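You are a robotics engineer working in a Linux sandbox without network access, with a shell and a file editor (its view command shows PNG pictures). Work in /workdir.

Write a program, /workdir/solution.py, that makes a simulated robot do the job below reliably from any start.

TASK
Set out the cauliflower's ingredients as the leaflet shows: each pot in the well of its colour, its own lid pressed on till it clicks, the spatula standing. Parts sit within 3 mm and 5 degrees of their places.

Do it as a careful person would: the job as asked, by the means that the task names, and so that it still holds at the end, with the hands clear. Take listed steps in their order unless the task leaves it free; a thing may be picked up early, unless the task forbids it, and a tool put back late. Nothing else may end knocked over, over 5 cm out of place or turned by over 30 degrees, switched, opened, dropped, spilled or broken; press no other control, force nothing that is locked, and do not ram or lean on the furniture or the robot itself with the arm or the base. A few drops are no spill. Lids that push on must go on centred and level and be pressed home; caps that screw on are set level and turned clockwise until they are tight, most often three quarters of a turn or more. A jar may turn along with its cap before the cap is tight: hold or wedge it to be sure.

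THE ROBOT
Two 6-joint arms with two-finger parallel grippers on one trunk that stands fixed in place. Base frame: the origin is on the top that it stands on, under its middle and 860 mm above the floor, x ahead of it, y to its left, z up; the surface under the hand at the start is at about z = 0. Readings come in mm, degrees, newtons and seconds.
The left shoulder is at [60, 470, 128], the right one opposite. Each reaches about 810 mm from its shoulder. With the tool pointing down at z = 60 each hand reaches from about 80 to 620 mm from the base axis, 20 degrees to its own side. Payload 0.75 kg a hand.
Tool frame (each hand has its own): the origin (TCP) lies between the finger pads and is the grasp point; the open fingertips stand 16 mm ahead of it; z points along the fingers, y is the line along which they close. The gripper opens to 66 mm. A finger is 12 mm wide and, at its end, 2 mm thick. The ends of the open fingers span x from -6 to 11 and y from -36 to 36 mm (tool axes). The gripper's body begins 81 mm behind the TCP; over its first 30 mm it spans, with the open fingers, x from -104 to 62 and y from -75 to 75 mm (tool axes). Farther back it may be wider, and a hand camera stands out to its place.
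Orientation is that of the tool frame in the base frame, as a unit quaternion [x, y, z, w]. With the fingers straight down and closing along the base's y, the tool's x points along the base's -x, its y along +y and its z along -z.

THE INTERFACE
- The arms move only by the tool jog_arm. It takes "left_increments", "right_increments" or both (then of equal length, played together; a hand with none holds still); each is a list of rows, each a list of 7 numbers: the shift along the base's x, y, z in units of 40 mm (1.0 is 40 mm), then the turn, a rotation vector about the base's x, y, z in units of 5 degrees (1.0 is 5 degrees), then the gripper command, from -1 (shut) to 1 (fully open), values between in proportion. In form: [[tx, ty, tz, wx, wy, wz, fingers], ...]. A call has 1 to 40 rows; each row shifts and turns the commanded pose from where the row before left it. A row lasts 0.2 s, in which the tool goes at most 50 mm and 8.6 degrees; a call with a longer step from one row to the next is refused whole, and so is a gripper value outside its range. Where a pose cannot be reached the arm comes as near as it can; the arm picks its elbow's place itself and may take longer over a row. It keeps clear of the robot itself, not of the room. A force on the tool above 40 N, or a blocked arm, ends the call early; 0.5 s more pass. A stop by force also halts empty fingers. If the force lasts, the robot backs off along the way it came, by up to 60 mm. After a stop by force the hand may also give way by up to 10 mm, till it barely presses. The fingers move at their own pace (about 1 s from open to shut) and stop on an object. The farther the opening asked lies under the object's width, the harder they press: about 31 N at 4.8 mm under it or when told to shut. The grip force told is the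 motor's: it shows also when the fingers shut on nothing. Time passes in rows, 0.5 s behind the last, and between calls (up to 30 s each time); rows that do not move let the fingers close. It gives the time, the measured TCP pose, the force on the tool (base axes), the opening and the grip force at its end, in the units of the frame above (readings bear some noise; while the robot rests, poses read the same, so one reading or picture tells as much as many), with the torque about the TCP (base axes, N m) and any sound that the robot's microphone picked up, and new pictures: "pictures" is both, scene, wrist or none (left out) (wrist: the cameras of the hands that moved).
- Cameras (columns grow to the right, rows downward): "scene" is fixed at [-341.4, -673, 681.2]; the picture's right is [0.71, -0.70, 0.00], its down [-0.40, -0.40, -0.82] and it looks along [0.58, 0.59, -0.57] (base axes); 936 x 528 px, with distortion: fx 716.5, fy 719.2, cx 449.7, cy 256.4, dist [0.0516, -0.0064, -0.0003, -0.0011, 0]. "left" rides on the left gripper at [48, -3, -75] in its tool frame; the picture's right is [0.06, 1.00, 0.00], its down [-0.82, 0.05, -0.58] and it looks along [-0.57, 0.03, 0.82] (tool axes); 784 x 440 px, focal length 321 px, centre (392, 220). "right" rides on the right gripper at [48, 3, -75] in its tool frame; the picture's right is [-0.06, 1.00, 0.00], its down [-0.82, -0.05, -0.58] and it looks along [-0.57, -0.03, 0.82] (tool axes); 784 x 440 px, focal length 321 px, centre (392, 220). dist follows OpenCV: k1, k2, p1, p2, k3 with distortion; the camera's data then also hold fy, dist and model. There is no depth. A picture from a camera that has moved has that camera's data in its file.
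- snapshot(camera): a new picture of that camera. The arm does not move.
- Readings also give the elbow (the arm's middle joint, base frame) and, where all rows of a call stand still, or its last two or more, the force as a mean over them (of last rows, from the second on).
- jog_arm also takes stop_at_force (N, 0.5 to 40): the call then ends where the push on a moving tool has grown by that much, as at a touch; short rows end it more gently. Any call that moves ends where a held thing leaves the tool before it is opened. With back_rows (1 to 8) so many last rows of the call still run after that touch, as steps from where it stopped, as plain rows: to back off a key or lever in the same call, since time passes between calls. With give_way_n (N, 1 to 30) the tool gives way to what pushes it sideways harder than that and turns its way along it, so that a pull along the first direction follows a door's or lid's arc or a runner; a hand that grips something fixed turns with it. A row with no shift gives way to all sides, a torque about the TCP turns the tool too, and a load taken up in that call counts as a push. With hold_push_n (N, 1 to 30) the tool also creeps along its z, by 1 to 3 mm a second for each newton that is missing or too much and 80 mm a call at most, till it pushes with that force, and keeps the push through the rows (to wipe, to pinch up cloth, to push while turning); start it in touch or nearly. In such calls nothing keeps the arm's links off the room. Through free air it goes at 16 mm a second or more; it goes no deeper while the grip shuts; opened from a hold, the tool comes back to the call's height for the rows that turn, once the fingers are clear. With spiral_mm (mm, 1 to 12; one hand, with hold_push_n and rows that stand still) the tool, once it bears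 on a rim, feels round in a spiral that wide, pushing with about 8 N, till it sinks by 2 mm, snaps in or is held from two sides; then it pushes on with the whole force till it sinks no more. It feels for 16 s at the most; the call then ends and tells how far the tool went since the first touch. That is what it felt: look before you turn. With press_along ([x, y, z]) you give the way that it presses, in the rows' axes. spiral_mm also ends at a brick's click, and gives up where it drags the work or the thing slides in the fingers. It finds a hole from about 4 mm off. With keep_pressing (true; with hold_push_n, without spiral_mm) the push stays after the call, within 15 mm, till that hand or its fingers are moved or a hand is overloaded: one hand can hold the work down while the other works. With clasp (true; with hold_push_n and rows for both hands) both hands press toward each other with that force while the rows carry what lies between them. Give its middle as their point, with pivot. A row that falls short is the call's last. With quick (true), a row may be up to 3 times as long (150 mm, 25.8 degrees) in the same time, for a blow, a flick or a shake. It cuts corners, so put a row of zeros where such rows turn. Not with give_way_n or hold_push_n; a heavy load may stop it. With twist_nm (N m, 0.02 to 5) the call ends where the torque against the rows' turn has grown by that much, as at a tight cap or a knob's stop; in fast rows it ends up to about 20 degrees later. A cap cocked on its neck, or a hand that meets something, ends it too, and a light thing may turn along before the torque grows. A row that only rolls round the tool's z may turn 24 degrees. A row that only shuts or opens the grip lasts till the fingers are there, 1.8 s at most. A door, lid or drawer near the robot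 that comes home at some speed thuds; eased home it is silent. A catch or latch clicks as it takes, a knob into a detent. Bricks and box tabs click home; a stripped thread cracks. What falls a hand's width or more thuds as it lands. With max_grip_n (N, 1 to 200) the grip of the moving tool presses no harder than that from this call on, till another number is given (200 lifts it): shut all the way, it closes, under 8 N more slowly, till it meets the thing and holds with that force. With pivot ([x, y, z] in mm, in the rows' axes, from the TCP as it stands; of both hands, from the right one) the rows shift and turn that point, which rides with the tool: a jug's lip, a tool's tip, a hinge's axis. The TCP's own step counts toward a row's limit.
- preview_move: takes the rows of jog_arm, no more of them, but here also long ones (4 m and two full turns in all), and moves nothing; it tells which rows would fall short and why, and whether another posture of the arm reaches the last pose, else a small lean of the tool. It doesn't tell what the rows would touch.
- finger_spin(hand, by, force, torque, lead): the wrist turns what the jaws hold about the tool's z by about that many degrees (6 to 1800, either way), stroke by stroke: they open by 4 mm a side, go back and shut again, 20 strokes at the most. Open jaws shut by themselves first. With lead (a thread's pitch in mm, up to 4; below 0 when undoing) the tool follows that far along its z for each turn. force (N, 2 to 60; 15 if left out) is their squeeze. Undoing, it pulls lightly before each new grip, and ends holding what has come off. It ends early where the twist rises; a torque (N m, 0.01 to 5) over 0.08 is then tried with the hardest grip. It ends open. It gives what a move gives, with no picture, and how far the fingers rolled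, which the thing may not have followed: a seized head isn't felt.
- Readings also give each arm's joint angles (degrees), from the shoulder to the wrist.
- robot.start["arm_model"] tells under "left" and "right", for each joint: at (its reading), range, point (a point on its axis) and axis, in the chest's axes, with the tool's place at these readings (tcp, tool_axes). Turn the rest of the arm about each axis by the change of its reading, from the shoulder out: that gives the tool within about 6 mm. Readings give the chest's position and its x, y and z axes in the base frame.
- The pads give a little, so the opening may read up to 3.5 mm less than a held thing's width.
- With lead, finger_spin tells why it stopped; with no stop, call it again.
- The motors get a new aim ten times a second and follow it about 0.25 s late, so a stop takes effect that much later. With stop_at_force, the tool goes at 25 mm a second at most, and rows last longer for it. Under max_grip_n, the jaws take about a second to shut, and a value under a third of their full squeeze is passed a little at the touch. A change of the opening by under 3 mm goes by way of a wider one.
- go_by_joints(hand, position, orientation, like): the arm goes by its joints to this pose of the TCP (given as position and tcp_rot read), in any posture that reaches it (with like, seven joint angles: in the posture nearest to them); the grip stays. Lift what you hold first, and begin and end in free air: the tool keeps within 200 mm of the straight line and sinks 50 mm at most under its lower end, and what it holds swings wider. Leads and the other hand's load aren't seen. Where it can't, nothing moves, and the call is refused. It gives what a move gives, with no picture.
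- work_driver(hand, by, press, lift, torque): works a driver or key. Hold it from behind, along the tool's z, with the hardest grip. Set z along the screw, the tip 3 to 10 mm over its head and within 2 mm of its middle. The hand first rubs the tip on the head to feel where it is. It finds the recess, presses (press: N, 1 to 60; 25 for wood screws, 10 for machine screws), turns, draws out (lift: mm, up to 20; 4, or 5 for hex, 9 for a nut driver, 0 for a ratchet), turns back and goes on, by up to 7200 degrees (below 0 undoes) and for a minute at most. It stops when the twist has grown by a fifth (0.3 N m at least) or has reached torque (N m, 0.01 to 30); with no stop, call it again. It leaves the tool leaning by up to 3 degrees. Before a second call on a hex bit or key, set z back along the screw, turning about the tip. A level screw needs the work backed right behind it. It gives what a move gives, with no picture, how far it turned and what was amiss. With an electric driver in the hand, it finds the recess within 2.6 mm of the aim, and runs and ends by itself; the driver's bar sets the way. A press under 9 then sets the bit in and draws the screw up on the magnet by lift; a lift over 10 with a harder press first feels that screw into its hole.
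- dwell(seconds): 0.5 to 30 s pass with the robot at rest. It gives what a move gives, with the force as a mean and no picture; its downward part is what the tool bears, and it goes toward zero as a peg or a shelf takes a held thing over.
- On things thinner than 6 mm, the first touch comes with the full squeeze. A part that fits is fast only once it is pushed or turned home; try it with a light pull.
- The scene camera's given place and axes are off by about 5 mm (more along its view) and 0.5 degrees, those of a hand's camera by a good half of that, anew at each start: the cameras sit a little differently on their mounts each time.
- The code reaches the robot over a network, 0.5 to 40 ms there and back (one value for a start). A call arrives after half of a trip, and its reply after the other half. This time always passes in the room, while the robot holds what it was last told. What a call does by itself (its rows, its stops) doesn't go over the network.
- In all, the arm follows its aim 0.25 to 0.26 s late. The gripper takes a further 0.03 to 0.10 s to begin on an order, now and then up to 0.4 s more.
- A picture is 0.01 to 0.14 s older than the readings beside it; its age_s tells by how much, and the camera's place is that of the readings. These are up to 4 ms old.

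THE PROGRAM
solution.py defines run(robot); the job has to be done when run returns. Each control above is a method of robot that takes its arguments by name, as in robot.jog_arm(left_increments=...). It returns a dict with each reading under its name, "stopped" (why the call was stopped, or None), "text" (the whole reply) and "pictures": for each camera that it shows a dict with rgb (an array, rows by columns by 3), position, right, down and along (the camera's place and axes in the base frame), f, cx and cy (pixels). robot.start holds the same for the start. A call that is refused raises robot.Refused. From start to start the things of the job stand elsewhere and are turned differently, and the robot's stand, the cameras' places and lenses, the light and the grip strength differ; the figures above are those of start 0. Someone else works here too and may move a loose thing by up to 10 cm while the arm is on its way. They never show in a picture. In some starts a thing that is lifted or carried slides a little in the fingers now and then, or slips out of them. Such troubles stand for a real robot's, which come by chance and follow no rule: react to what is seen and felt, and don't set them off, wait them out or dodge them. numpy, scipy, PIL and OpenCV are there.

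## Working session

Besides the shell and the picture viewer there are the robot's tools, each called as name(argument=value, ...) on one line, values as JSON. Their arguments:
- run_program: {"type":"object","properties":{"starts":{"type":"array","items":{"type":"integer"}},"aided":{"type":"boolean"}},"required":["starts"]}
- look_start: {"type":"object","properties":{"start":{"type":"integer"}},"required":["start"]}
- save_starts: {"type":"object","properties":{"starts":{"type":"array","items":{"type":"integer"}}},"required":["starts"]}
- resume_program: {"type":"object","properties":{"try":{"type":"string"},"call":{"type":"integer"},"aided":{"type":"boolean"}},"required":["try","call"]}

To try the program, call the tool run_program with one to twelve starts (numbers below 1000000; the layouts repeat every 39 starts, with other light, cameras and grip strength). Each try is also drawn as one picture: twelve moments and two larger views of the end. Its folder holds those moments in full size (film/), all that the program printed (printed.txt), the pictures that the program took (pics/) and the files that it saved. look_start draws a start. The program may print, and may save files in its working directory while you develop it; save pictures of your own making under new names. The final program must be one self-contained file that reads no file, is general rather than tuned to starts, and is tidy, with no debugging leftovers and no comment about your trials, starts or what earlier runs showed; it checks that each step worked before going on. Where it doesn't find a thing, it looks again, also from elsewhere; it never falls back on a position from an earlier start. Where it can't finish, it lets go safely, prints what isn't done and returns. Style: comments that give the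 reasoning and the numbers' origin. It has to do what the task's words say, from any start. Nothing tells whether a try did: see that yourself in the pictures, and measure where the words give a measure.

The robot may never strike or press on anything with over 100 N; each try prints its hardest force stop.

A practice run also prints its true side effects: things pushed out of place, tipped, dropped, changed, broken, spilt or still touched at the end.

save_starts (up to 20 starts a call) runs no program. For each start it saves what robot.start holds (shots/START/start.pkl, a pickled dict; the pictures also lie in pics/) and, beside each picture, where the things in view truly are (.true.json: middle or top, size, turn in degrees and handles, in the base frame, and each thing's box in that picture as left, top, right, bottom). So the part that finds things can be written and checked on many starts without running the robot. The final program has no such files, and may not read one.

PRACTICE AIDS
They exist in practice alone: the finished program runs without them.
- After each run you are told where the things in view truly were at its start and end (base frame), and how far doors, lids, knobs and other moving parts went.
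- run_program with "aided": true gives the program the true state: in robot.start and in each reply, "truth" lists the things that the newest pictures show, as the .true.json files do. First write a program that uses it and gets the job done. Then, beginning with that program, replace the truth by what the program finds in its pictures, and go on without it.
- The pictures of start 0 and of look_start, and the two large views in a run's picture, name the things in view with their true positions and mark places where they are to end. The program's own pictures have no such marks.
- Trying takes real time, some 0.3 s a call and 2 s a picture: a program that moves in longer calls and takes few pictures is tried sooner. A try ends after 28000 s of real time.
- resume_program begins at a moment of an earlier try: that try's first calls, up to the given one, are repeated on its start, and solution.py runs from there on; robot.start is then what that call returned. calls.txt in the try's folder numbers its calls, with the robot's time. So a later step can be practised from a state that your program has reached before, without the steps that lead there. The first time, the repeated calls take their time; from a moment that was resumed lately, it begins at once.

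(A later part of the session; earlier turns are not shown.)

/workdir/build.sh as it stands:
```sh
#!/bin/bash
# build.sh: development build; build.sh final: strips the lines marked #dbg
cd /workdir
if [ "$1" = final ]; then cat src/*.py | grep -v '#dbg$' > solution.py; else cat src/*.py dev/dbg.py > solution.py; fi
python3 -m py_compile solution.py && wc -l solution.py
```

run_program(starts=[60,61,62,63,64,65,66,67,68,69,70,71])

```text
start 60: the program ran to its end; ended at 844 s after 356 calls; force stops 0; side effects: none; picture: runs/025_start60/film.png
truly, at the start (base frame, mm): orange parmesan pot middle [142.0, 225.0, 20.0], turned -56.0 degrees; yellow butter pot middle [237.0, 416.0, 32.0], turned 176.0 degrees; teal oil pot middle [473.0, 369.0, 20.0], turned -45.0 degrees; purple garlic pot middle [399.0, 379.0, 32.0], turned -25.0 degrees; blue salt pot middle [258.0, 338.0, 32.0], turned -11.0 degrees; red pepper pot middle [399.0, 438.0, 32.0], turned -59.0 degrees; green herbs pot middle [489.0, 112.0, 17.0], turned -86.0 degrees; pink mini spatula middle [405.0, -320.0, 75.0], turned -90.0 degrees; orange parmesan lid middle [245.0, -234.0, 20.0], turned 101.0 degrees; yellow butter lid middle [486.0, -244.0, 8.0], turned 172.0 degrees; teal oil lid middle [225.0, -321.0, 20.0], turned 149.0 degrees; purple garlic lid middle [449.0, -54.0, 20.0], turned 134.0 degrees; blue salt lid middle [496.0, -328.0, 8.0], turned -63.0 degrees; red pepper lid middle [334.0, -327.0, 20.0], turned 174.0 degrees; green herbs lid middle [476.0, -183.0, 8.0], turned -13.0 degrees; walnut prep block middle [320.0, 50.0, 30.0], turned -90.0 degrees
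truly, at the end (base frame, mm): orange parmesan pot middle [370.0, 162.0, 52.0], turned -32.0 degrees; yellow butter pot middle [368.0, 81.0, 52.0], turned 150.0 degrees; teal oil pot middle [368.0, 7.0, 52.0], turned -95.0 degrees; purple garlic pot middle [369.0, -66.0, 52.0], turned -84.0 degrees; blue salt pot middle [280.0, 126.0, 52.0], turned -39.0 degrees; red pepper pot middle [280.0, 45.0, 52.0], turned -59.0 degrees; green herbs pot middle [280.0, -25.0, 52.0], turned -6.0 degrees; pink mini spatula middle [275.0, -83.0, 95.0], turned -90.0 degrees; orange parmesan lid middle [370.0, 162.0, 74.0], turned 124.0 degrees; yellow butter lid middle [368.0, 81.0, 74.0], turned -92.0 degrees; teal oil lid middle [368.0, 7.0, 74.0], turned 170.0 degrees; purple garlic lid middle [369.0, -66.0, 74.0], turned 163.0 degrees; blue salt lid middle [280.0, 126.0, 74.0], turned 122.0 degrees; red pepper lid middle [280.0, 45.0, 74.0], turned -156.0 degrees; green herbs lid middle [280.0, -25.0, 74.0], turned 68.0 degrees; small mixing bowl middle [425.0, -485.0, 39.0], turned -90.0 degrees
truly, parts that move: hot plate dial turns from 0 (shut) to -240 (open) degrees: -0 at the start, -0 to -0 on the way, -0 at the end; dial turns from 0 (shut) to 355 (open) degrees: 0 at the start, 0 to 0 on the way, 0 at the end
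Trouble: the fingers did not get down round the purple lid
Trouble: the right arm fell short: stopped in row 14 (right hand): the held thing left the tool; the commanded pose is now the measured one
All parts are in their places.

start 61: the program ran to its end; ended at 610 s after 264 calls; force stops 0; side effects: none; picture: runs/025_start61/film.png
truly, at the start (base frame, mm): orange parmesan pot middle [245.0, 210.0, 32.0], turned 64.0 degrees; yellow butter pot middle [349.0, 257.0, 32.0], turned 47.0 degrees; teal oil pot middle [91.0, 307.0, 20.0], turned 19.0 degrees; purple garlic pot middle [418.0, 223.0, 20.0], turned 149.0 degrees; blue salt pot middle [114.0, 235.0, 20.0], turned -120.0 degrees; red pepper pot middle [299.0, 346.0, 32.0], turned -11.0 degrees; green herbs pot middle [432.0, 116.0, 20.0], turned 85.0 degrees; pink mini spatula middle [355.0, -370.0, 75.0], turned -90.0 degrees; orange parmesan lid middle [345.0, -211.0, 20.0], turned 162.0 degrees; yellow butter lid middle [434.0, -264.0, 8.0], turned -86.0 degrees; teal oil lid middle [239.0, -282.0, 20.0], turned -5.0 degrees; purple garlic lid middle [421.0, -354.0, 8.0], turned -69.0 degrees; blue salt lid middle [256.0, -196.0, 20.0], turned 5.0 degrees; red pepper lid middle [143.0, -131.0, 20.0], turned 79.0 degrees; green herbs lid middle [117.0, -238.0, 8.0], turned 174.0 degrees; walnut prep block middle [270.0, 0.0, 30.0], turned -90.0 degrees
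truly, at the end (base frame, mm): orange parmesan pot middle [319.0, 113.0, 52.0], turned 54.0 degrees; yellow butter pot middle [319.0, 32.0, 52.0], turned 27.0 degrees; teal oil pot middle [319.0, -44.0, 52.0], turned 39.0 degrees; purple garlic pot middle [318.0, -116.0, 52.0], turned 105.0 degrees; blue salt pot middle [230.0, 75.0, 52.0], turned -100.0 degrees; red pepper pot middle [231.0, -4.0, 52.0], turned -55.0 degrees; green herbs pot middle [231.0, -75.0, 52.0], turned 50.0 degrees; pink mini spatula middle [225.0, -132.0, 95.0], turned -90.0 degrees; orange parmesan lid middle [319.0, 113.0, 74.0], turned -148.0 degrees; yellow butter lid middle [319.0, 32.0, 74.0], turned -57.0 degrees; teal oil lid middle [319.0, -44.0, 74.0], turned 5.0 degrees; purple garlic lid middle [318.0, -116.0, 74.0], turned 5.0 degrees; blue salt lid middle [230.0, 74.0, 74.0], turned 19.0 degrees; red pepper lid middle [231.0, -4.0, 74.0], turned 133.0 degrees; green herbs lid middle [231.0, -75.0, 74.0], turned -147.0 degrees; steel pot middle [385.0, 635.0, 139.0], turned -90.0 degrees
truly, parts that move: hot plate dial turns from 0 (shut) to -240 (open) degrees: -0 at the start, -0 to -0 on the way, -0 at the end
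All parts are in their places.

start 62: the program ran to its end; ended at 733 s after 336 calls; force stops 0; side effects: none; picture: runs/025_start62/film.png
truly, at the start (base frame, mm): orange parmesan pot middle [230.0, 448.0, 32.0], turned 61.0 degrees; yellow butter pot middle [468.0, 261.0, 26.0], turned 136.0 degrees; teal oil pot middle [167.0, 350.0, 20.0], turned -78.0 degrees; purple garlic pot middle [493.0, 131.0, 17.0], turned 90.0 degrees; blue salt pot middle [143.0, 259.0, 20.0], turned -101.0 degrees; red pepper pot middle [223.0, 305.0, 32.0], turned -91.0 degrees; green herbs pot middle [387.0, 402.0, 32.0], turned -152.0 degrees; pink mini spatula middle [405.0, -320.0, 75.0], turned -90.0 degrees; orange parmesan lid middle [468.0, -92.0, 15.0], turned 85.0 degrees; yellow butter lid middle [207.0, -357.0, 20.0], turned -52.0 degrees; teal oil lid middle [459.0, -333.0, 16.0], turned -97.0 degrees; purple garlic lid middle [177.0, -74.0, 13.0], turned 114.0 degrees; blue salt lid middle [484.0, -232.0, 8.0], turned -94.0 degrees; red pepper lid middle [422.0, -262.0, 20.0], turned -27.0 degrees; green herbs lid middle [271.0, -274.0, 20.0], turned 115.0 degrees; walnut prep block middle [320.0, 50.0, 30.0], turned -90.0 degrees
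truly, at the end (base frame, mm): orange parmesan pot middle [369.0, 162.0, 52.0], turned 26.0 degrees; yellow butter pot middle [368.0, 81.0, 52.0], turned 95.0 degrees; teal oil pot middle [368.0, 5.0, 52.0], turned -91.0 degrees; purple garlic pot middle [368.0, -67.0, 52.0], turned -174.0 degrees; blue salt pot middle [281.0, 126.0, 52.0], turned -91.0 degrees; red pepper pot middle [280.0, 46.0, 52.0], turned -101.0 degrees; green herbs pot middle [281.0, -25.0, 52.0], turned 158.0 degrees; pink mini spatula middle [275.0, -82.0, 95.0], turned -91.0 degrees; orange parmesan lid middle [369.0, 162.0, 74.0], turned 42.0 degrees; yellow butter lid middle [368.0, 81.0, 74.0], turned -63.0 degrees; teal oil lid middle [368.0, 5.0, 74.0], turned -28.0 degrees; purple garlic lid middle [369.0, -67.0, 74.0], turned 154.0 degrees; blue salt lid middle [281.0, 126.0, 74.0], turned 1.0 degrees; red pepper lid middle [280.0, 46.0, 74.0], turned 93.0 degrees; green herbs lid middle [281.0, -25.0, 74.0], turned 135.0 degrees; teaspoon middle [275.0, -480.0, 7.0], turned -86.0 degrees
truly, parts that move: hot plate dial turns from 0 (shut) to -240 (open) degrees: -0 at the start, -0 to -0 on the way, -0 at the end
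Trouble: the blue pot is no longer where it was
All parts are in their places.

start 63: the program ran to its end; ended at 635 s after 285 calls; force stops 0; side effects: none; picture: runs/025_start63/film.png
truly, at the start (base frame, mm): orange parmesan pot middle [193.0, 336.0, 32.0], turned -106.0 degrees; yellow butter pot middle [88.0, 169.0, 20.0], turned -151.0 degrees; teal oil pot middle [394.0, 349.0, 32.0], turned -87.0 degrees; purple garlic pot middle [422.0, 60.0, 24.0], turned -133.0 degrees; blue salt pot middle [213.0, 200.0, 32.0], turned -37.0 degrees; red pepper pot middle [426.0, 282.0, 20.0], turned 118.0 degrees; green herbs pot middle [333.0, 376.0, 32.0], turned 164.0 degrees; pink mini spatula middle [355.0, -370.0, 75.0], turned -90.0 degrees; orange parmesan lid middle [430.0, -269.0, 8.0], turned 170.0 degrees; yellow butter lid middle [335.0, -281.0, 20.0], turned 173.0 degrees; teal oil lid middle [202.0, -365.0, 20.0], turned 114.0 degrees; purple garlic lid middle [396.0, -120.0, 20.0], turned 12.0 degrees; blue salt lid middle [161.0, -253.0, 20.0], turned -139.0 degrees; red pepper lid middle [95.0, -197.0, 8.0], turned 3.0 degrees; green herbs lid middle [441.0, -373.0, 8.0], turned -125.0 degrees; walnut prep block middle [270.0, 0.0, 30.0], turned -90.0 degrees
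truly, at the end (base frame, mm): orange parmesan pot middle [318.0, 112.0, 52.0], turned -126.0 degrees; yellow butter pot middle [318.0, 31.0, 52.0], turned -130.0 degrees; teal oil pot middle [318.0, -44.0, 52.0], turned -137.0 degrees; purple garlic pot middle [318.0, -116.0, 52.0], turned 162.0 degrees; blue salt pot middle [231.0, 75.0, 52.0], turned -37.0 degrees; red pepper pot middle [230.0, -3.0, 52.0], turned 73.0 degrees; green herbs pot middle [231.0, -75.0, 52.0], turned 70.0 degrees; pink mini spatula middle [225.0, -133.0, 95.0], turned -89.0 degrees; orange parmesan lid middle [318.0, 112.0, 74.0], turned -127.0 degrees; yellow butter lid middle [318.0, 31.0, 74.0], turned 163.0 degrees; teal oil lid middle [318.0, -44.0, 74.0], turned 134.0 degrees; purple garlic lid middle [318.0, -116.0, 74.0], turned 48.0 degrees; blue salt lid middle [231.0, 75.0, 74.0], turned -123.0 degrees; red pepper lid middle [230.0, -3.0, 74.0], turned -4.0 degrees; green herbs lid middle [231.0, -75.0, 74.0], turned -95.0 degrees; steel pot middle [385.0, 635.0, 139.0], turned -90.0 degrees
truly, parts that move: hot plate dial turns from 0 (shut) to -240 (open) degrees: -0 at the start, -0 to -0 on the way, -0 at the end; dial turns from 0 (shut) to 355 (open) degrees: 0 at the start, 0 to 0 on the way, 0 at the end
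All parts are in their places.

start 64: the program ran to its end; ended at 639 s after 290 calls; force stops 0; side effects: none; picture: runs/025_start64/film.png
truly, at the start (base frame, mm): orange parmesan pot middle [161.0, 106.0, 20.0], turned -168.0 degrees; yellow butter pot middle [175.0, 261.0, 27.0], turned 101.0 degrees; teal oil pot middle [336.0, 198.0, 32.0], turned 98.0 degrees; purple garlic pot middle [430.0, 226.0, 32.0], turned 150.0 degrees; blue salt pot middle [249.0, 283.0, 32.0], turned 78.0 degrees; red pepper pot middle [448.0, 295.0, 32.0], turned -108.0 degrees; green herbs pot middle [389.0, 327.0, 32.0], turned -86.0 degrees; pink mini spatula middle [405.0, -420.0, 75.0], turned -90.0 degrees; orange parmesan lid middle [321.0, -421.0, 20.0], turned 122.0 degrees; yellow butter lid middle [141.0, -274.0, 8.0], turned 41.0 degrees; teal oil lid middle [303.0, -327.0, 20.0], turned 111.0 degrees; purple garlic lid middle [418.0, -287.0, 20.0], turned 93.0 degrees; blue salt lid middle [171.0, -360.0, 11.0], turned -70.0 degrees; red pepper lid middle [459.0, -400.0, 14.0], turned -135.0 degrees; green herbs lid middle [137.0, -203.0, 8.0], turned -32.0 degrees; walnut prep block middle [320.0, -50.0, 30.0], turned -90.0 degrees
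truly, at the end (base frame, mm): orange parmesan pot middle [367.0, 61.0, 52.0], turned -149.0 degrees; yellow butter pot middle [368.0, -17.0, 52.0], turned 53.0 degrees; teal oil pot middle [369.0, -94.0, 52.0], turned 118.0 degrees; purple garlic pot middle [368.0, -167.0, 52.0], turned 88.0 degrees; blue salt pot middle [281.0, 25.0, 52.0], turned 68.0 degrees; red pepper pot middle [281.0, -55.0, 52.0], turned -162.0 degrees; green herbs pot middle [281.0, -125.0, 52.0], turned -172.0 degrees; pink mini spatula middle [275.0, -183.0, 95.0], turned -89.0 degrees; orange parmesan lid middle [367.0, 61.0, 74.0], turned 172.0 degrees; yellow butter lid middle [368.0, -17.0, 74.0], turned 30.0 degrees; teal oil lid middle [369.0, -95.0, 74.0], turned 126.0 degrees; purple garlic lid middle [368.0, -167.0, 74.0], turned 108.0 degrees; blue salt lid middle [281.0, 25.0, 74.0], turned -88.0 degrees; red pepper lid middle [281.0, -55.0, 74.0], turned -86.0 degrees; green herbs lid middle [281.0, -125.0, 74.0], turned -41.0 degrees; steel pot middle [435.0, 585.0, 139.0], turned -90.0 degrees
truly, parts that move: hot plate dial turns from 0 (shut) to -240 (open) degrees: -0 at the start, -0 to -0 on the way, -0 at the end
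All parts are in their places.

start 65: the program ran to its end; ended at 670 s after 409 calls; force stops 0; side effects: none; picture: runs/025_start65/film.png
truly, at the start (base frame, mm): orange parmesan pot middle [106.0, 193.0, 20.0], turned 114.0 degrees; yellow butter pot middle [389.0, 377.0, 32.0], turned 159.0 degrees; teal oil pot middle [415.0, 147.0, 27.0], turned 165.0 degrees; purple garlic pot middle [226.0, 267.0, 32.0], turned -137.0 degrees; blue salt pot middle [122.0, 336.0, 26.0], turned 43.0 degrees; red pepper pot middle [444.0, 300.0, 20.0], turned 159.0 degrees; green herbs pot middle [388.0, 231.0, 32.0], turned 160.0 degrees; pink mini spatula middle [355.0, -370.0, 75.0], turned -90.0 degrees; orange parmesan lid middle [256.0, -364.0, 20.0], turned 70.0 degrees; yellow butter lid middle [112.0, -323.0, 8.0], turned 123.0 degrees; teal oil lid middle [113.0, -236.0, 8.0], turned 139.0 degrees; purple garlic lid middle [191.0, -383.0, 20.0], turned 90.0 degrees; blue salt lid middle [256.0, -258.0, 20.0], turned -84.0 degrees; red pepper lid middle [131.0, -148.0, 14.0], turned 15.0 degrees; green herbs lid middle [410.0, -351.0, 14.0], turned 98.0 degrees; walnut prep block middle [270.0, 0.0, 30.0], turned -90.0 degrees
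truly, at the end (base frame, mm): orange parmesan pot middle [318.0, 111.0, 52.0], turned 134.0 degrees; yellow butter pot middle [318.0, 33.0, 52.0], turned 160.0 degrees; teal oil pot middle [319.0, -43.0, 52.0], turned 167.0 degrees; purple garlic pot middle [317.0, -116.0, 52.0], turned -167.0 degrees; blue salt pot middle [231.0, 75.0, 52.0], turned 31.0 degrees; red pepper pot middle [231.0, -3.0, 52.0], turned 103.0 degrees; green herbs pot middle [231.0, -75.0, 52.0], turned 120.0 degrees; pink mini spatula middle [225.0, -132.0, 95.0], turned -91.0 degrees; orange parmesan lid middle [318.0, 111.0, 74.0], turned 80.0 degrees; yellow butter lid middle [318.0, 33.0, 74.0], turned 161.0 degrees; teal oil lid middle [319.0, -43.0, 74.0], turned 179.0 degrees; purple garlic lid middle [317.0, -116.0, 74.0], turned 58.0 degrees; blue salt lid middle [231.0, 75.0, 74.0], turned -59.0 degrees; red pepper lid middle [231.0, -3.0, 74.0], turned 86.0 degrees; green herbs lid middle [231.0, -75.0, 74.0], turned 161.0 degrees; steel pot middle [385.0, 635.0, 139.0], turned -90.0 degrees
truly, parts that move: dial turns from 0 (shut) to 355 (open) degrees: 0 at the start, 0 to 0 on the way, 0 at the end
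Trouble: the purple lid is no longer where it was
All parts are in their places.

start 66: the program ran to its end; ended at 725 s after 346 calls; force stops 0; side effects: none; picture: runs/025_start66/film.png
truly, at the start (base frame, mm): orange parmesan pot middle [435.0, 287.0, 20.0], turned 160.0 degrees; yellow butter pot middle [347.0, 368.0, 32.0], turned -180.0 degrees; teal oil pot middle [162.0, 377.0, 32.0], turned -105.0 degrees; purple garlic pot middle [441.0, 220.0, 17.0], turned 93.0 degrees; blue salt pot middle [159.0, 259.0, 32.0], turned -139.0 degrees; red pepper pot middle [267.0, 329.0, 32.0], turned -120.0 degrees; green herbs pot middle [334.0, 245.0, 32.0], turned -26.0 degrees; pink mini spatula middle [355.0, -370.0, 75.0], turned -90.0 degrees; orange parmesan lid middle [444.0, -315.0, 8.0], turned -110.0 degrees; yellow butter lid middle [308.0, -386.0, 20.0], turned 12.0 degrees; purple garlic lid middle [203.0, -229.0, 20.0], turned 169.0 degrees; blue salt lid middle [289.0, -290.0, 20.0], turned -149.0 degrees; red pepper lid middle [101.0, -300.0, 8.0], turned -37.0 degrees; green herbs lid middle [104.0, -174.0, 8.0], turned -57.0 degrees; small mixing bowl middle [375.0, -535.0, 39.0], turned -90.0 degrees; walnut prep block middle [270.0, 0.0, 30.0], turned -90.0 degrees
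truly, at the end (base frame, mm): orange parmesan pot middle [318.0, 113.0, 52.0], turned 130.0 degrees; yellow butter pot middle [318.0, 33.0, 52.0], turned -180.0 degrees; teal oil pot middle [319.0, -44.0, 52.0], turned -115.0 degrees; purple garlic pot middle [319.0, -116.0, 52.0], turned 45.0 degrees; blue salt pot middle [231.0, 75.0, 52.0], turned -139.0 degrees; red pepper pot middle [231.0, -5.0, 52.0], turned -165.0 degrees; green herbs pot middle [231.0, -75.0, 52.0], turned -61.0 degrees; pink mini spatula middle [225.0, -132.0, 95.0], turned -90.0 degrees; orange parmesan lid middle [318.0, 113.0, 74.0], turned 0.0 degrees; yellow butter lid middle [318.0, 33.0, 74.0], turned 52.0 degrees; teal oil lid middle [319.0, -44.0, 74.0], turned 160.0 degrees; purple garlic lid middle [319.0, -116.0, 74.0], turned 156.0 degrees; blue salt lid middle [231.0, 75.0, 74.0], turned -84.0 degrees; red pepper lid middle [231.0, -5.0, 74.0], turned -42.0 degrees; green herbs lid middle [231.0, -75.0, 74.0], turned -74.0 degrees; steel pot middle [385.0, 635.0, 139.0], turned -90.0 degrees
truly, parts that move: hot plate dial turns from 0 (shut) to -240 (open) degrees: -0 at the start, -0 to -0 on the way, -0 at the end; dial turns from 0 (shut) to 355 (open) degrees: 0 at the start, 0 to 0 on the way, 0 at the end
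All parts are in their places.

start 67: the program ran to its end; ended at 778 s after 329 calls; force stops 0; side effects: none; picture: runs/025_start67/film.png
truly, at the start (base frame, mm): orange parmesan pot middle [287.0, 326.0, 32.0], turned 75.0 degrees; yellow butter pot middle [150.0, 273.0, 20.0], turned 33.0 degrees; teal oil pot middle [502.0, 300.0, 20.0], turned -97.0 degrees; purple garlic pot middle [392.0, 410.0, 32.0], turned 148.0 degrees; blue salt pot middle [314.0, 431.0, 32.0], turned -1.0 degrees; red pepper pot middle [488.0, 259.0, 17.0], turned -83.0 degrees; green herbs pot middle [224.0, 452.0, 32.0], turned 169.0 degrees; pink mini spatula middle [405.0, -320.0, 75.0], turned -90.0 degrees; orange parmesan lid middle [184.0, -156.0, 18.0], turned 4.0 degrees; yellow butter lid middle [241.0, -359.0, 20.0], turned 62.0 degrees; teal oil lid middle [211.0, -236.0, 20.0], turned 147.0 degrees; purple garlic lid middle [460.0, -219.0, 14.0], turned -92.0 degrees; blue salt lid middle [311.0, -223.0, 20.0], turned 26.0 degrees; red pepper lid middle [353.0, -156.0, 20.0], turned -15.0 degrees; green herbs lid middle [475.0, -351.0, 8.0], turned 109.0 degrees; small mixing bowl middle [425.0, -485.0, 39.0], turned -90.0 degrees
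truly, at the end (base frame, mm): orange parmesan pot middle [368.0, 163.0, 52.0], turned 60.0 degrees; yellow butter pot middle [368.0, 83.0, 52.0], turned 48.0 degrees; teal oil pot middle [369.0, 6.0, 52.0], turned -88.0 degrees; purple garlic pot middle [368.0, -65.0, 52.0], turned 67.0 degrees; blue salt pot middle [280.0, 126.0, 52.0], turned -62.0 degrees; red pepper pot middle [281.0, 47.0, 52.0], turned -9.0 degrees; green herbs pot middle [280.0, -24.0, 52.0], turned 118.0 degrees; pink mini spatula middle [275.0, -82.0, 95.0], turned -91.0 degrees; orange parmesan lid middle [368.0, 163.0, 74.0], turned 68.0 degrees; yellow butter lid middle [368.0, 83.0, 74.0], turned 70.0 degrees; teal oil lid middle [369.0, 6.0, 74.0], turned 147.0 degrees; purple garlic lid middle [368.0, -65.0, 74.0], turned -49.0 degrees; blue salt lid middle [280.0, 126.0, 74.0], turned 30.0 degrees; red pepper lid middle [281.0, 47.0, 74.0], turned -5.0 degrees; green herbs lid middle [280.0, -24.0, 74.0], turned 139.0 degrees; teaspoon middle [275.0, -480.0, 7.0], turned -86.0 degrees
truly, parts that move: hot plate dial turns from 0 (shut) to -240 (open) degrees: -0 at the start, -0 to -0 on the way, -0 at the end; dial turns from 0 (shut) to 355 (open) degrees: 0 at the start, 0 to 0 on the way, 0 at the end
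Trouble: the fingers did not get down round the orange lid
All parts are in their places.

start 68: the program ran to its end; ended at 826 s after 331 calls; force stops 0; side effects: none; picture: runs/025_start68/film.png
truly, at the start (base frame, mm): orange parmesan pot middle [464.0, 181.0, 28.0], turned -173.0 degrees; yellow butter pot middle [464.0, 411.0, 27.0], turned -99.0 degrees; teal oil pot middle [258.0, 409.0, 32.0], turned 60.0 degrees; purple garlic pot middle [327.0, 316.0, 32.0], turned -177.0 degrees; blue salt pot middle [256.0, 309.0, 32.0], turned 3.0 degrees; red pepper pot middle [404.0, 295.0, 32.0], turned 151.0 degrees; green herbs pot middle [467.0, 350.0, 20.0], turned -81.0 degrees; pink mini spatula middle [405.0, -320.0, 75.0], turned -90.0 degrees; orange parmesan lid middle [401.0, -165.0, 20.0], turned -1.0 degrees; yellow butter lid middle [331.0, -170.0, 20.0], turned 83.0 degrees; teal oil lid middle [477.0, -320.0, 8.0], turned -126.0 degrees; purple garlic lid middle [175.0, -240.0, 11.0], turned -70.0 degrees; blue salt lid middle [465.0, -240.0, 14.0], turned 65.0 degrees; red pepper lid middle [460.0, 101.0, 14.0], turned 63.0 degrees; green herbs lid middle [193.0, -66.0, 20.0], turned 174.0 degrees; walnut prep block middle [320.0, 50.0, 30.0], turned -90.0 degrees
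truly, at the end (base frame, mm): orange parmesan pot middle [368.0, 163.0, 52.0], turned 152.0 degrees; yellow butter pot middle [368.0, 83.0, 52.0], turned -134.0 degrees; teal oil pot middle [368.0, 7.0, 52.0], turned 20.0 degrees; purple garlic pot middle [368.0, -65.0, 52.0], turned 153.0 degrees; blue salt pot middle [280.0, 126.0, 52.0], turned -17.0 degrees; red pepper pot middle [280.0, 47.0, 52.0], turned 121.0 degrees; green herbs pot middle [281.0, -24.0, 52.0], turned -120.0 degrees; pink mini spatula middle [276.0, -81.0, 95.0], turned -91.0 degrees; orange parmesan lid middle [368.0, 163.0, 74.0], turned 50.0 degrees; yellow butter lid middle [368.0, 83.0, 74.0], turned 72.0 degrees; teal oil lid middle [368.0, 7.0, 74.0], turned 175.0 degrees; purple garlic lid middle [368.0, -65.0, 74.0], turned -36.0 degrees; blue salt lid middle [280.0, 126.0, 74.0], turned 130.0 degrees; red pepper lid middle [280.0, 47.0, 74.0], turned -41.0 degrees; green herbs lid middle [281.0, -24.0, 74.0], turned -146.0 degrees; teaspoon middle [275.0, -480.0, 7.0], turned -86.0 degrees
truly, parts that move: hot plate dial turns from 0 (shut) to -240 (open) degrees: -0 at the start, -0 to -0 on the way, -0 at the end; dial turns from 0 (shut) to 355 (open) degrees: 0 at the start, 0 to 0 on the way, 0 at the end
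Trouble: the green pot cannot be made out
All parts are in their places.

start 69: the program ran to its end; ended at 711 s after 324 calls; force stops 0; side effects: none; picture: runs/025_start69/film.png
truly, at the start (base frame, mm): orange parmesan pot middle [138.0, 240.0, 20.0], turned -71.0 degrees; yellow butter pot middle [411.0, 429.0, 32.0], turned 20.0 degrees; teal oil pot middle [225.0, 440.0, 32.0], turned 28.0 degrees; purple garlic pot middle [328.0, 245.0, 32.0], turned -118.0 degrees; blue salt pot middle [205.0, 321.0, 32.0], turned 148.0 degrees; red pepper pot middle [477.0, 281.0, 20.0], turned -155.0 degrees; green herbs pot middle [390.0, 340.0, 32.0], turned 31.0 degrees; pink mini spatula middle [405.0, -320.0, 75.0], turned -90.0 degrees; orange parmesan lid middle [162.0, -291.0, 8.0], turned -21.0 degrees; yellow butter lid middle [291.0, -353.0, 20.0], turned -165.0 degrees; teal oil lid middle [473.0, -288.0, 8.0], turned -33.0 degrees; purple garlic lid middle [255.0, -281.0, 20.0], turned -132.0 degrees; blue salt lid middle [469.0, -174.0, 11.0], turned -169.0 degrees; red pepper lid middle [267.0, -217.0, 20.0], turned 92.0 degrees; green herbs lid middle [365.0, -217.0, 20.0], turned -96.0 degrees; walnut prep block middle [320.0, 50.0, 30.0], turned -90.0 degrees
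truly, at the end (base frame, mm): orange parmesan pot middle [368.0, 162.0, 52.0], turned -45.0 degrees; yellow butter pot middle [369.0, 81.0, 52.0], turned 35.0 degrees; teal oil pot middle [368.0, 6.0, 52.0], turned -22.0 degrees; purple garlic pot middle [368.0, -65.0, 52.0], turned -139.0 degrees; blue salt pot middle [281.0, 126.0, 52.0], turned 128.0 degrees; red pepper pot middle [281.0, 46.0, 52.0], turned -174.0 degrees; green herbs pot middle [281.0, -25.0, 52.0], turned -8.0 degrees; pink mini spatula middle [276.0, -82.0, 95.0], turned -90.0 degrees; orange parmesan lid middle [368.0, 162.0, 74.0], turned 95.0 degrees; yellow butter lid middle [369.0, 81.0, 74.0], turned -95.0 degrees; teal oil lid middle [368.0, 6.0, 74.0], turned 37.0 degrees; purple garlic lid middle [368.0, -65.0, 74.0], turned -122.0 degrees; blue salt lid middle [281.0, 126.0, 74.0], turned -104.0 degrees; red pepper lid middle [281.0, 46.0, 74.0], turned 115.0 degrees; green herbs lid middle [281.0, -25.0, 74.0], turned -66.0 degrees; small mixing bowl middle [425.0, -485.0, 39.0], turned -90.0 degrees
truly, parts that move: hot plate dial turns from 0 (shut) to -240 (open) degrees: -0 at the start, -0 to -0 on the way, -0 at the end
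Trouble: the orange lid is no longer where it was
All parts are in their places.

start 70: the program ran to its end; ended at 640 s after 299 calls; force stops 0; side effects: none; picture: runs/025_start70/film.png
truly, at the start (base frame, mm): orange parmesan pot middle [207.0, 351.0, 32.0], turned -161.0 degrees; yellow butter pot middle [472.0, 67.0, 20.0], turned 62.0 degrees; teal oil pot middle [160.0, 148.0, 20.0], turned 167.0 degrees; purple garlic pot middle [338.0, 241.0, 32.0], turned -54.0 degrees; blue salt pot middle [160.0, 241.0, 20.0], turned -108.0 degrees; red pepper pot middle [443.0, 247.0, 32.0], turned 119.0 degrees; green herbs pot middle [445.0, 328.0, 32.0], turned -171.0 degrees; pink mini spatula middle [405.0, -420.0, 75.0], turned -90.0 degrees; orange parmesan lid middle [279.0, -418.0, 20.0], turned 5.0 degrees; yellow butter lid middle [469.0, -410.0, 11.0], turned -174.0 degrees; teal oil lid middle [165.0, -353.0, 8.0], turned -13.0 degrees; purple garlic lid middle [210.0, -413.0, 20.0], turned 105.0 degrees; blue salt lid middle [159.0, -246.0, 8.0], turned -90.0 degrees; red pepper lid middle [339.0, -334.0, 20.0], turned 88.0 degrees; green herbs lid middle [470.0, -150.0, 8.0], turned -166.0 degrees; walnut prep block middle [320.0, -50.0, 30.0], turned -90.0 degrees
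truly, at the end (base frame, mm): orange parmesan pot middle [369.0, 63.0, 52.0], turned -167.0 degrees; yellow butter pot middle [369.0, -18.0, 52.0], turned 42.0 degrees; teal oil pot middle [368.0, -94.0, 52.0], turned 132.0 degrees; purple garlic pot middle [367.0, -166.0, 52.0], turned -98.0 degrees; blue salt pot middle [281.0, 25.0, 52.0], turned -108.0 degrees; red pepper pot middle [280.0, -53.0, 52.0], turned 88.0 degrees; green herbs pot middle [281.0, -125.0, 52.0], turned 73.0 degrees; pink mini spatula middle [275.0, -183.0, 95.0], turned -92.0 degrees; orange parmesan lid middle [369.0, 63.0, 75.0], turned 55.0 degrees; yellow butter lid middle [369.0, -18.0, 74.0], turned -115.0 degrees; teal oil lid middle [368.0, -94.0, 74.0], turned 12.0 degrees; purple garlic lid middle [367.0, -166.0, 74.0], turned 130.0 degrees; blue salt lid middle [281.0, 25.0, 74.0], turned -61.0 degrees; red pepper lid middle [280.0, -53.0, 74.0], turned 107.0 degrees; green herbs lid middle [281.0, -125.0, 74.0], turned -116.0 degrees; steel pot middle [435.0, 585.0, 139.0], turned -90.0 degrees
truly, parts that move: hot plate dial turns from 0 (shut) to -240 (open) degrees: -0 at the start, -0 to -0 on the way, -0 at the end; dial turns from 0 (shut) to 355 (open) degrees: 0 at the start, 0 to 0 on the way, 0 at the end
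All parts are in their places.

start 71: the program ran to its end; ended at 730 s after 325 calls; force stops 0; side effects: none; picture: runs/025_start71/film.png
truly, at the start (base frame, mm): orange parmesan pot middle [320.0, 344.0, 32.0], turned -90.0 degrees; yellow butter pot middle [205.0, 446.0, 32.0], turned -67.0 degrees; teal oil pot middle [281.0, 421.0, 32.0], turned 28.0 degrees; purple garlic pot middle [237.0, 295.0, 32.0], turned -52.0 degrees; blue salt pot middle [473.0, 347.0, 20.0], turned -176.0 degrees; red pepper pot middle [482.0, 220.0, 20.0], turned -2.0 degrees; green herbs pot middle [153.0, 237.0, 20.0], turned -111.0 degrees; pink mini spatula middle [405.0, -320.0, 75.0], turned -90.0 degrees; orange parmesan lid middle [163.0, -136.0, 11.0], turned -109.0 degrees; yellow butter lid middle [469.0, -218.0, 11.0], turned 94.0 degrees; teal oil lid middle [310.0, -171.0, 20.0], turned -97.0 degrees; purple garlic lid middle [459.0, -43.0, 14.0], turned 65.0 degrees; blue salt lid middle [338.0, -351.0, 20.0], turned -177.0 degrees; red pepper lid middle [462.0, -304.0, 13.0], turned -142.0 degrees; green herbs lid middle [170.0, -222.0, 8.0], turned -105.0 degrees; walnut prep block middle [320.0, 50.0, 30.0], turned -90.0 degrees
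truly, at the end (base frame, mm): orange parmesan pot middle [369.0, 163.0, 52.0], turned -105.0 degrees; yellow butter pot middle [369.0, 82.0, 52.0], turned -101.0 degrees; teal oil pot middle [369.0, 6.0, 52.0], turned -25.0 degrees; purple garlic pot middle [369.0, -66.0, 52.0], turned -72.0 degrees; blue salt pot middle [280.0, 125.0, 52.0], turned 113.0 degrees; red pepper pot middle [280.0, 47.0, 52.0], turned -32.0 degrees; green herbs pot middle [280.0, -25.0, 52.0], turned -101.0 degrees; pink mini spatula middle [275.0, -83.0, 95.0], turned -90.0 degrees; orange parmesan lid middle [369.0, 163.0, 74.0], turned -106.0 degrees; yellow butter lid middle [369.0, 82.0, 74.0], turned 163.0 degrees; teal oil lid middle [369.0, 6.0, 74.0], turned -86.0 degrees; purple garlic lid middle [369.0, -66.0, 74.0], turned 129.0 degrees; blue salt lid middle [280.0, 125.0, 74.0], turned -93.0 degrees; red pepper lid middle [280.0, 47.0, 74.0], turned -85.0 degrees; green herbs lid middle [280.0, -25.0, 74.0], turned -65.0 degrees; teaspoon middle [275.0, -480.0, 7.0], turned -86.0 degrees
truly, parts that move: hot plate dial turns from 0 (shut) to -240 (open) degrees: -0 at the start, -0 to -0 on the way, -0 at the end; dial turns from 0 (shut) to 355 (open) degrees: 0 at the start, 0 to 0 on the way, 0 at the end
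Trouble: the left arm fell short: stopped in row 18 (left hand): the held thing left the tool; the commanded pose is now the measured one
Trouble: the blue pot is no longer where it was
All parts are in their places.
```

```bash
cd /workdir && cp solution.py /tmp/final_025.py; cp solution.py dev/final_025.py; ls runs/025_start70 runs/025_start70/film | head -30; sed -n '200,204p' runs/025_start70/calls.txt | cut -c1-200; grep -c -i "snap" runs/025_*/calls.txt; cat dev/snaps.py
```

```text
runs/025_start70:
calls.txt
film
film.png
pics
printed.txt
solution.py

runs/025_start70/film:
00_0s.png
01_30s.png
02_58s.png
03_81s.png
04_126s.png
05_168s.png
06_214s.png
07_271s.png
08_345s.png
09_437s.png
10_541s.png
11_640s.png
200 402.1 s jog_arm
201 403.9 s jog_arm
202 405.2 s jog_arm
203 406.6 s jog_arm
204 412.8 s jog_arm
runs/025_start60/calls.txt:0
runs/025_start61/calls.txt:0
runs/025_start62/calls.txt:0
runs/025_start63/calls.txt:0
runs/025_start64/calls.txt:0
runs/025_start65/calls.txt:0
runs/025_start66/calls.txt:0
runs/025_start67/calls.txt:0
runs/025_start68/calls.txt:0
runs/025_start69/calls.txt:0
runs/025_start70/calls.txt:0
runs/025_start71/calls.txt:0
import sys,glob,re,collections
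C=collections.Counter(); odd=[]
for f in sorted(sum((glob.glob(f'/workdir/runs/{p}*/notes.txt') for p in sys.argv[1:]),[])):
    seq=None; L=open(f).read().split('\n')
    for l in L:
        m=re.match(r'\[(\d+) \d+s\] (.*)',l)
        if not m: continue
        c,t=int(m[1]),m[2]
        if t.startswith('plan'): seq=[] if ' lid ' in t and t.endswith('True') else None; name=t.split()[1]; first=None
        if seq is None: continue
        if t.startswith('lower'):
            first=first or c; v=[float(x) for x in re.search(r'\[(.*?)\]',t)[1].split()]; seq.append('%d:%s z%.1f'%(c-first,t.split()[2],v[2]))
        if 'heard' in t:
            first=first or c; seq.append('%d:%s'%(c-first,re.search(r"heard: (.*?)'",t)[1].upper()))
        if t.startswith('check') and ' lid ' in t:
            key=re.sub(r' z\S+','',' '.join(seq)); C[key]+=1
            if 'POP' in key or not re.search(r'SNAP \d:\d+N$',key): odd.append((f.split('/')[-2],name,' '.join(seq),t[t.index('['):t.index(']')+1]))
            seq=None
for k,v in C.most_common(): print(v,k)
for o in odd: print(*o)
```

View /workdir/runs/025_start70/film.png

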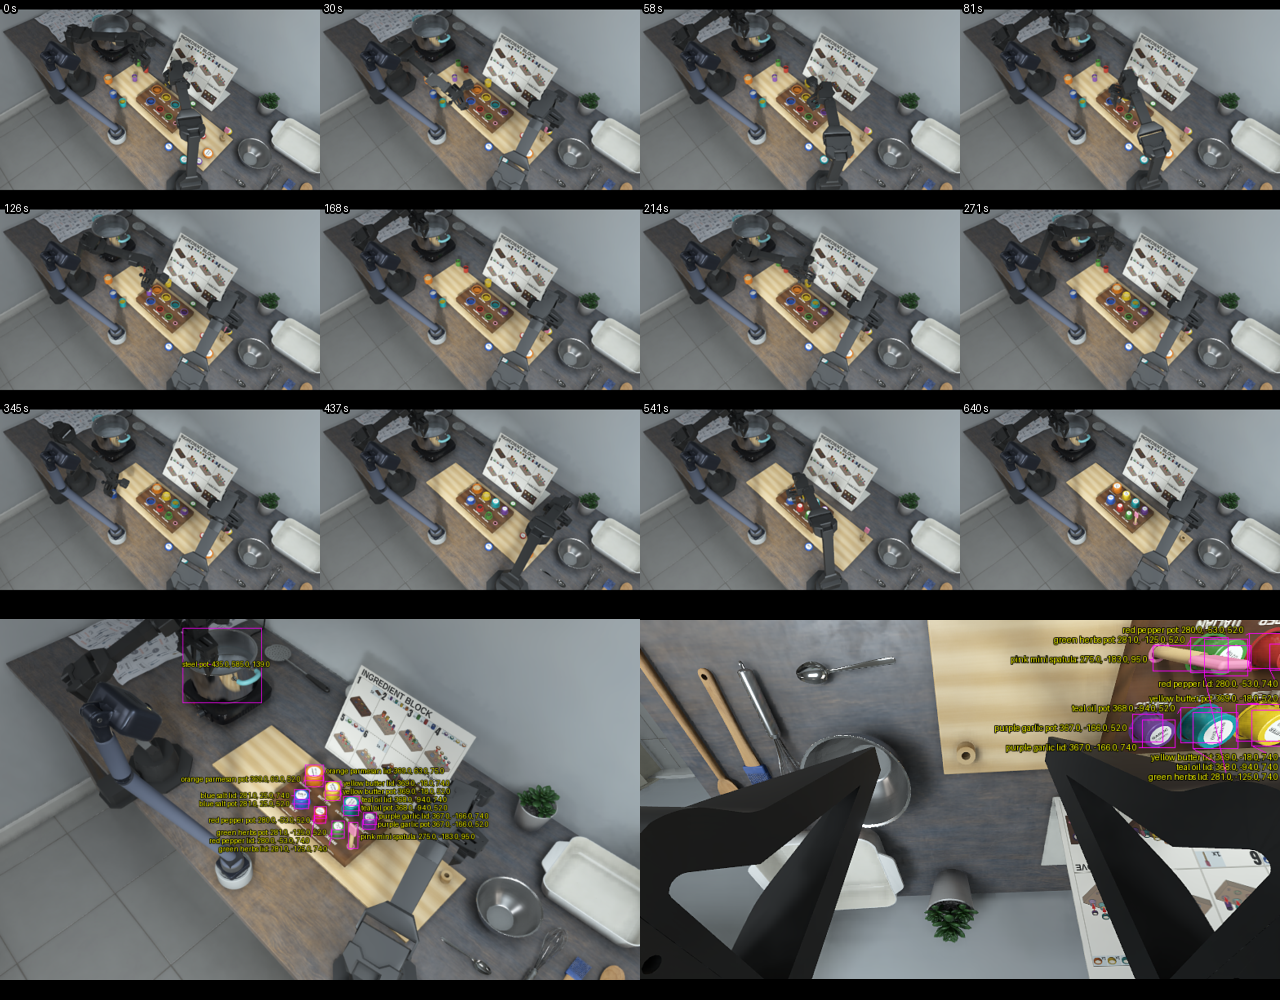

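```bash
cd /workdir && sed '/^_options = /,$d' dev/drop2.py > dev/drop3.py && ./build.sh && cat dev/drop3.py >> solution.py && python3 -m py_compile solution.py
```

```text
2264 solution.py
```

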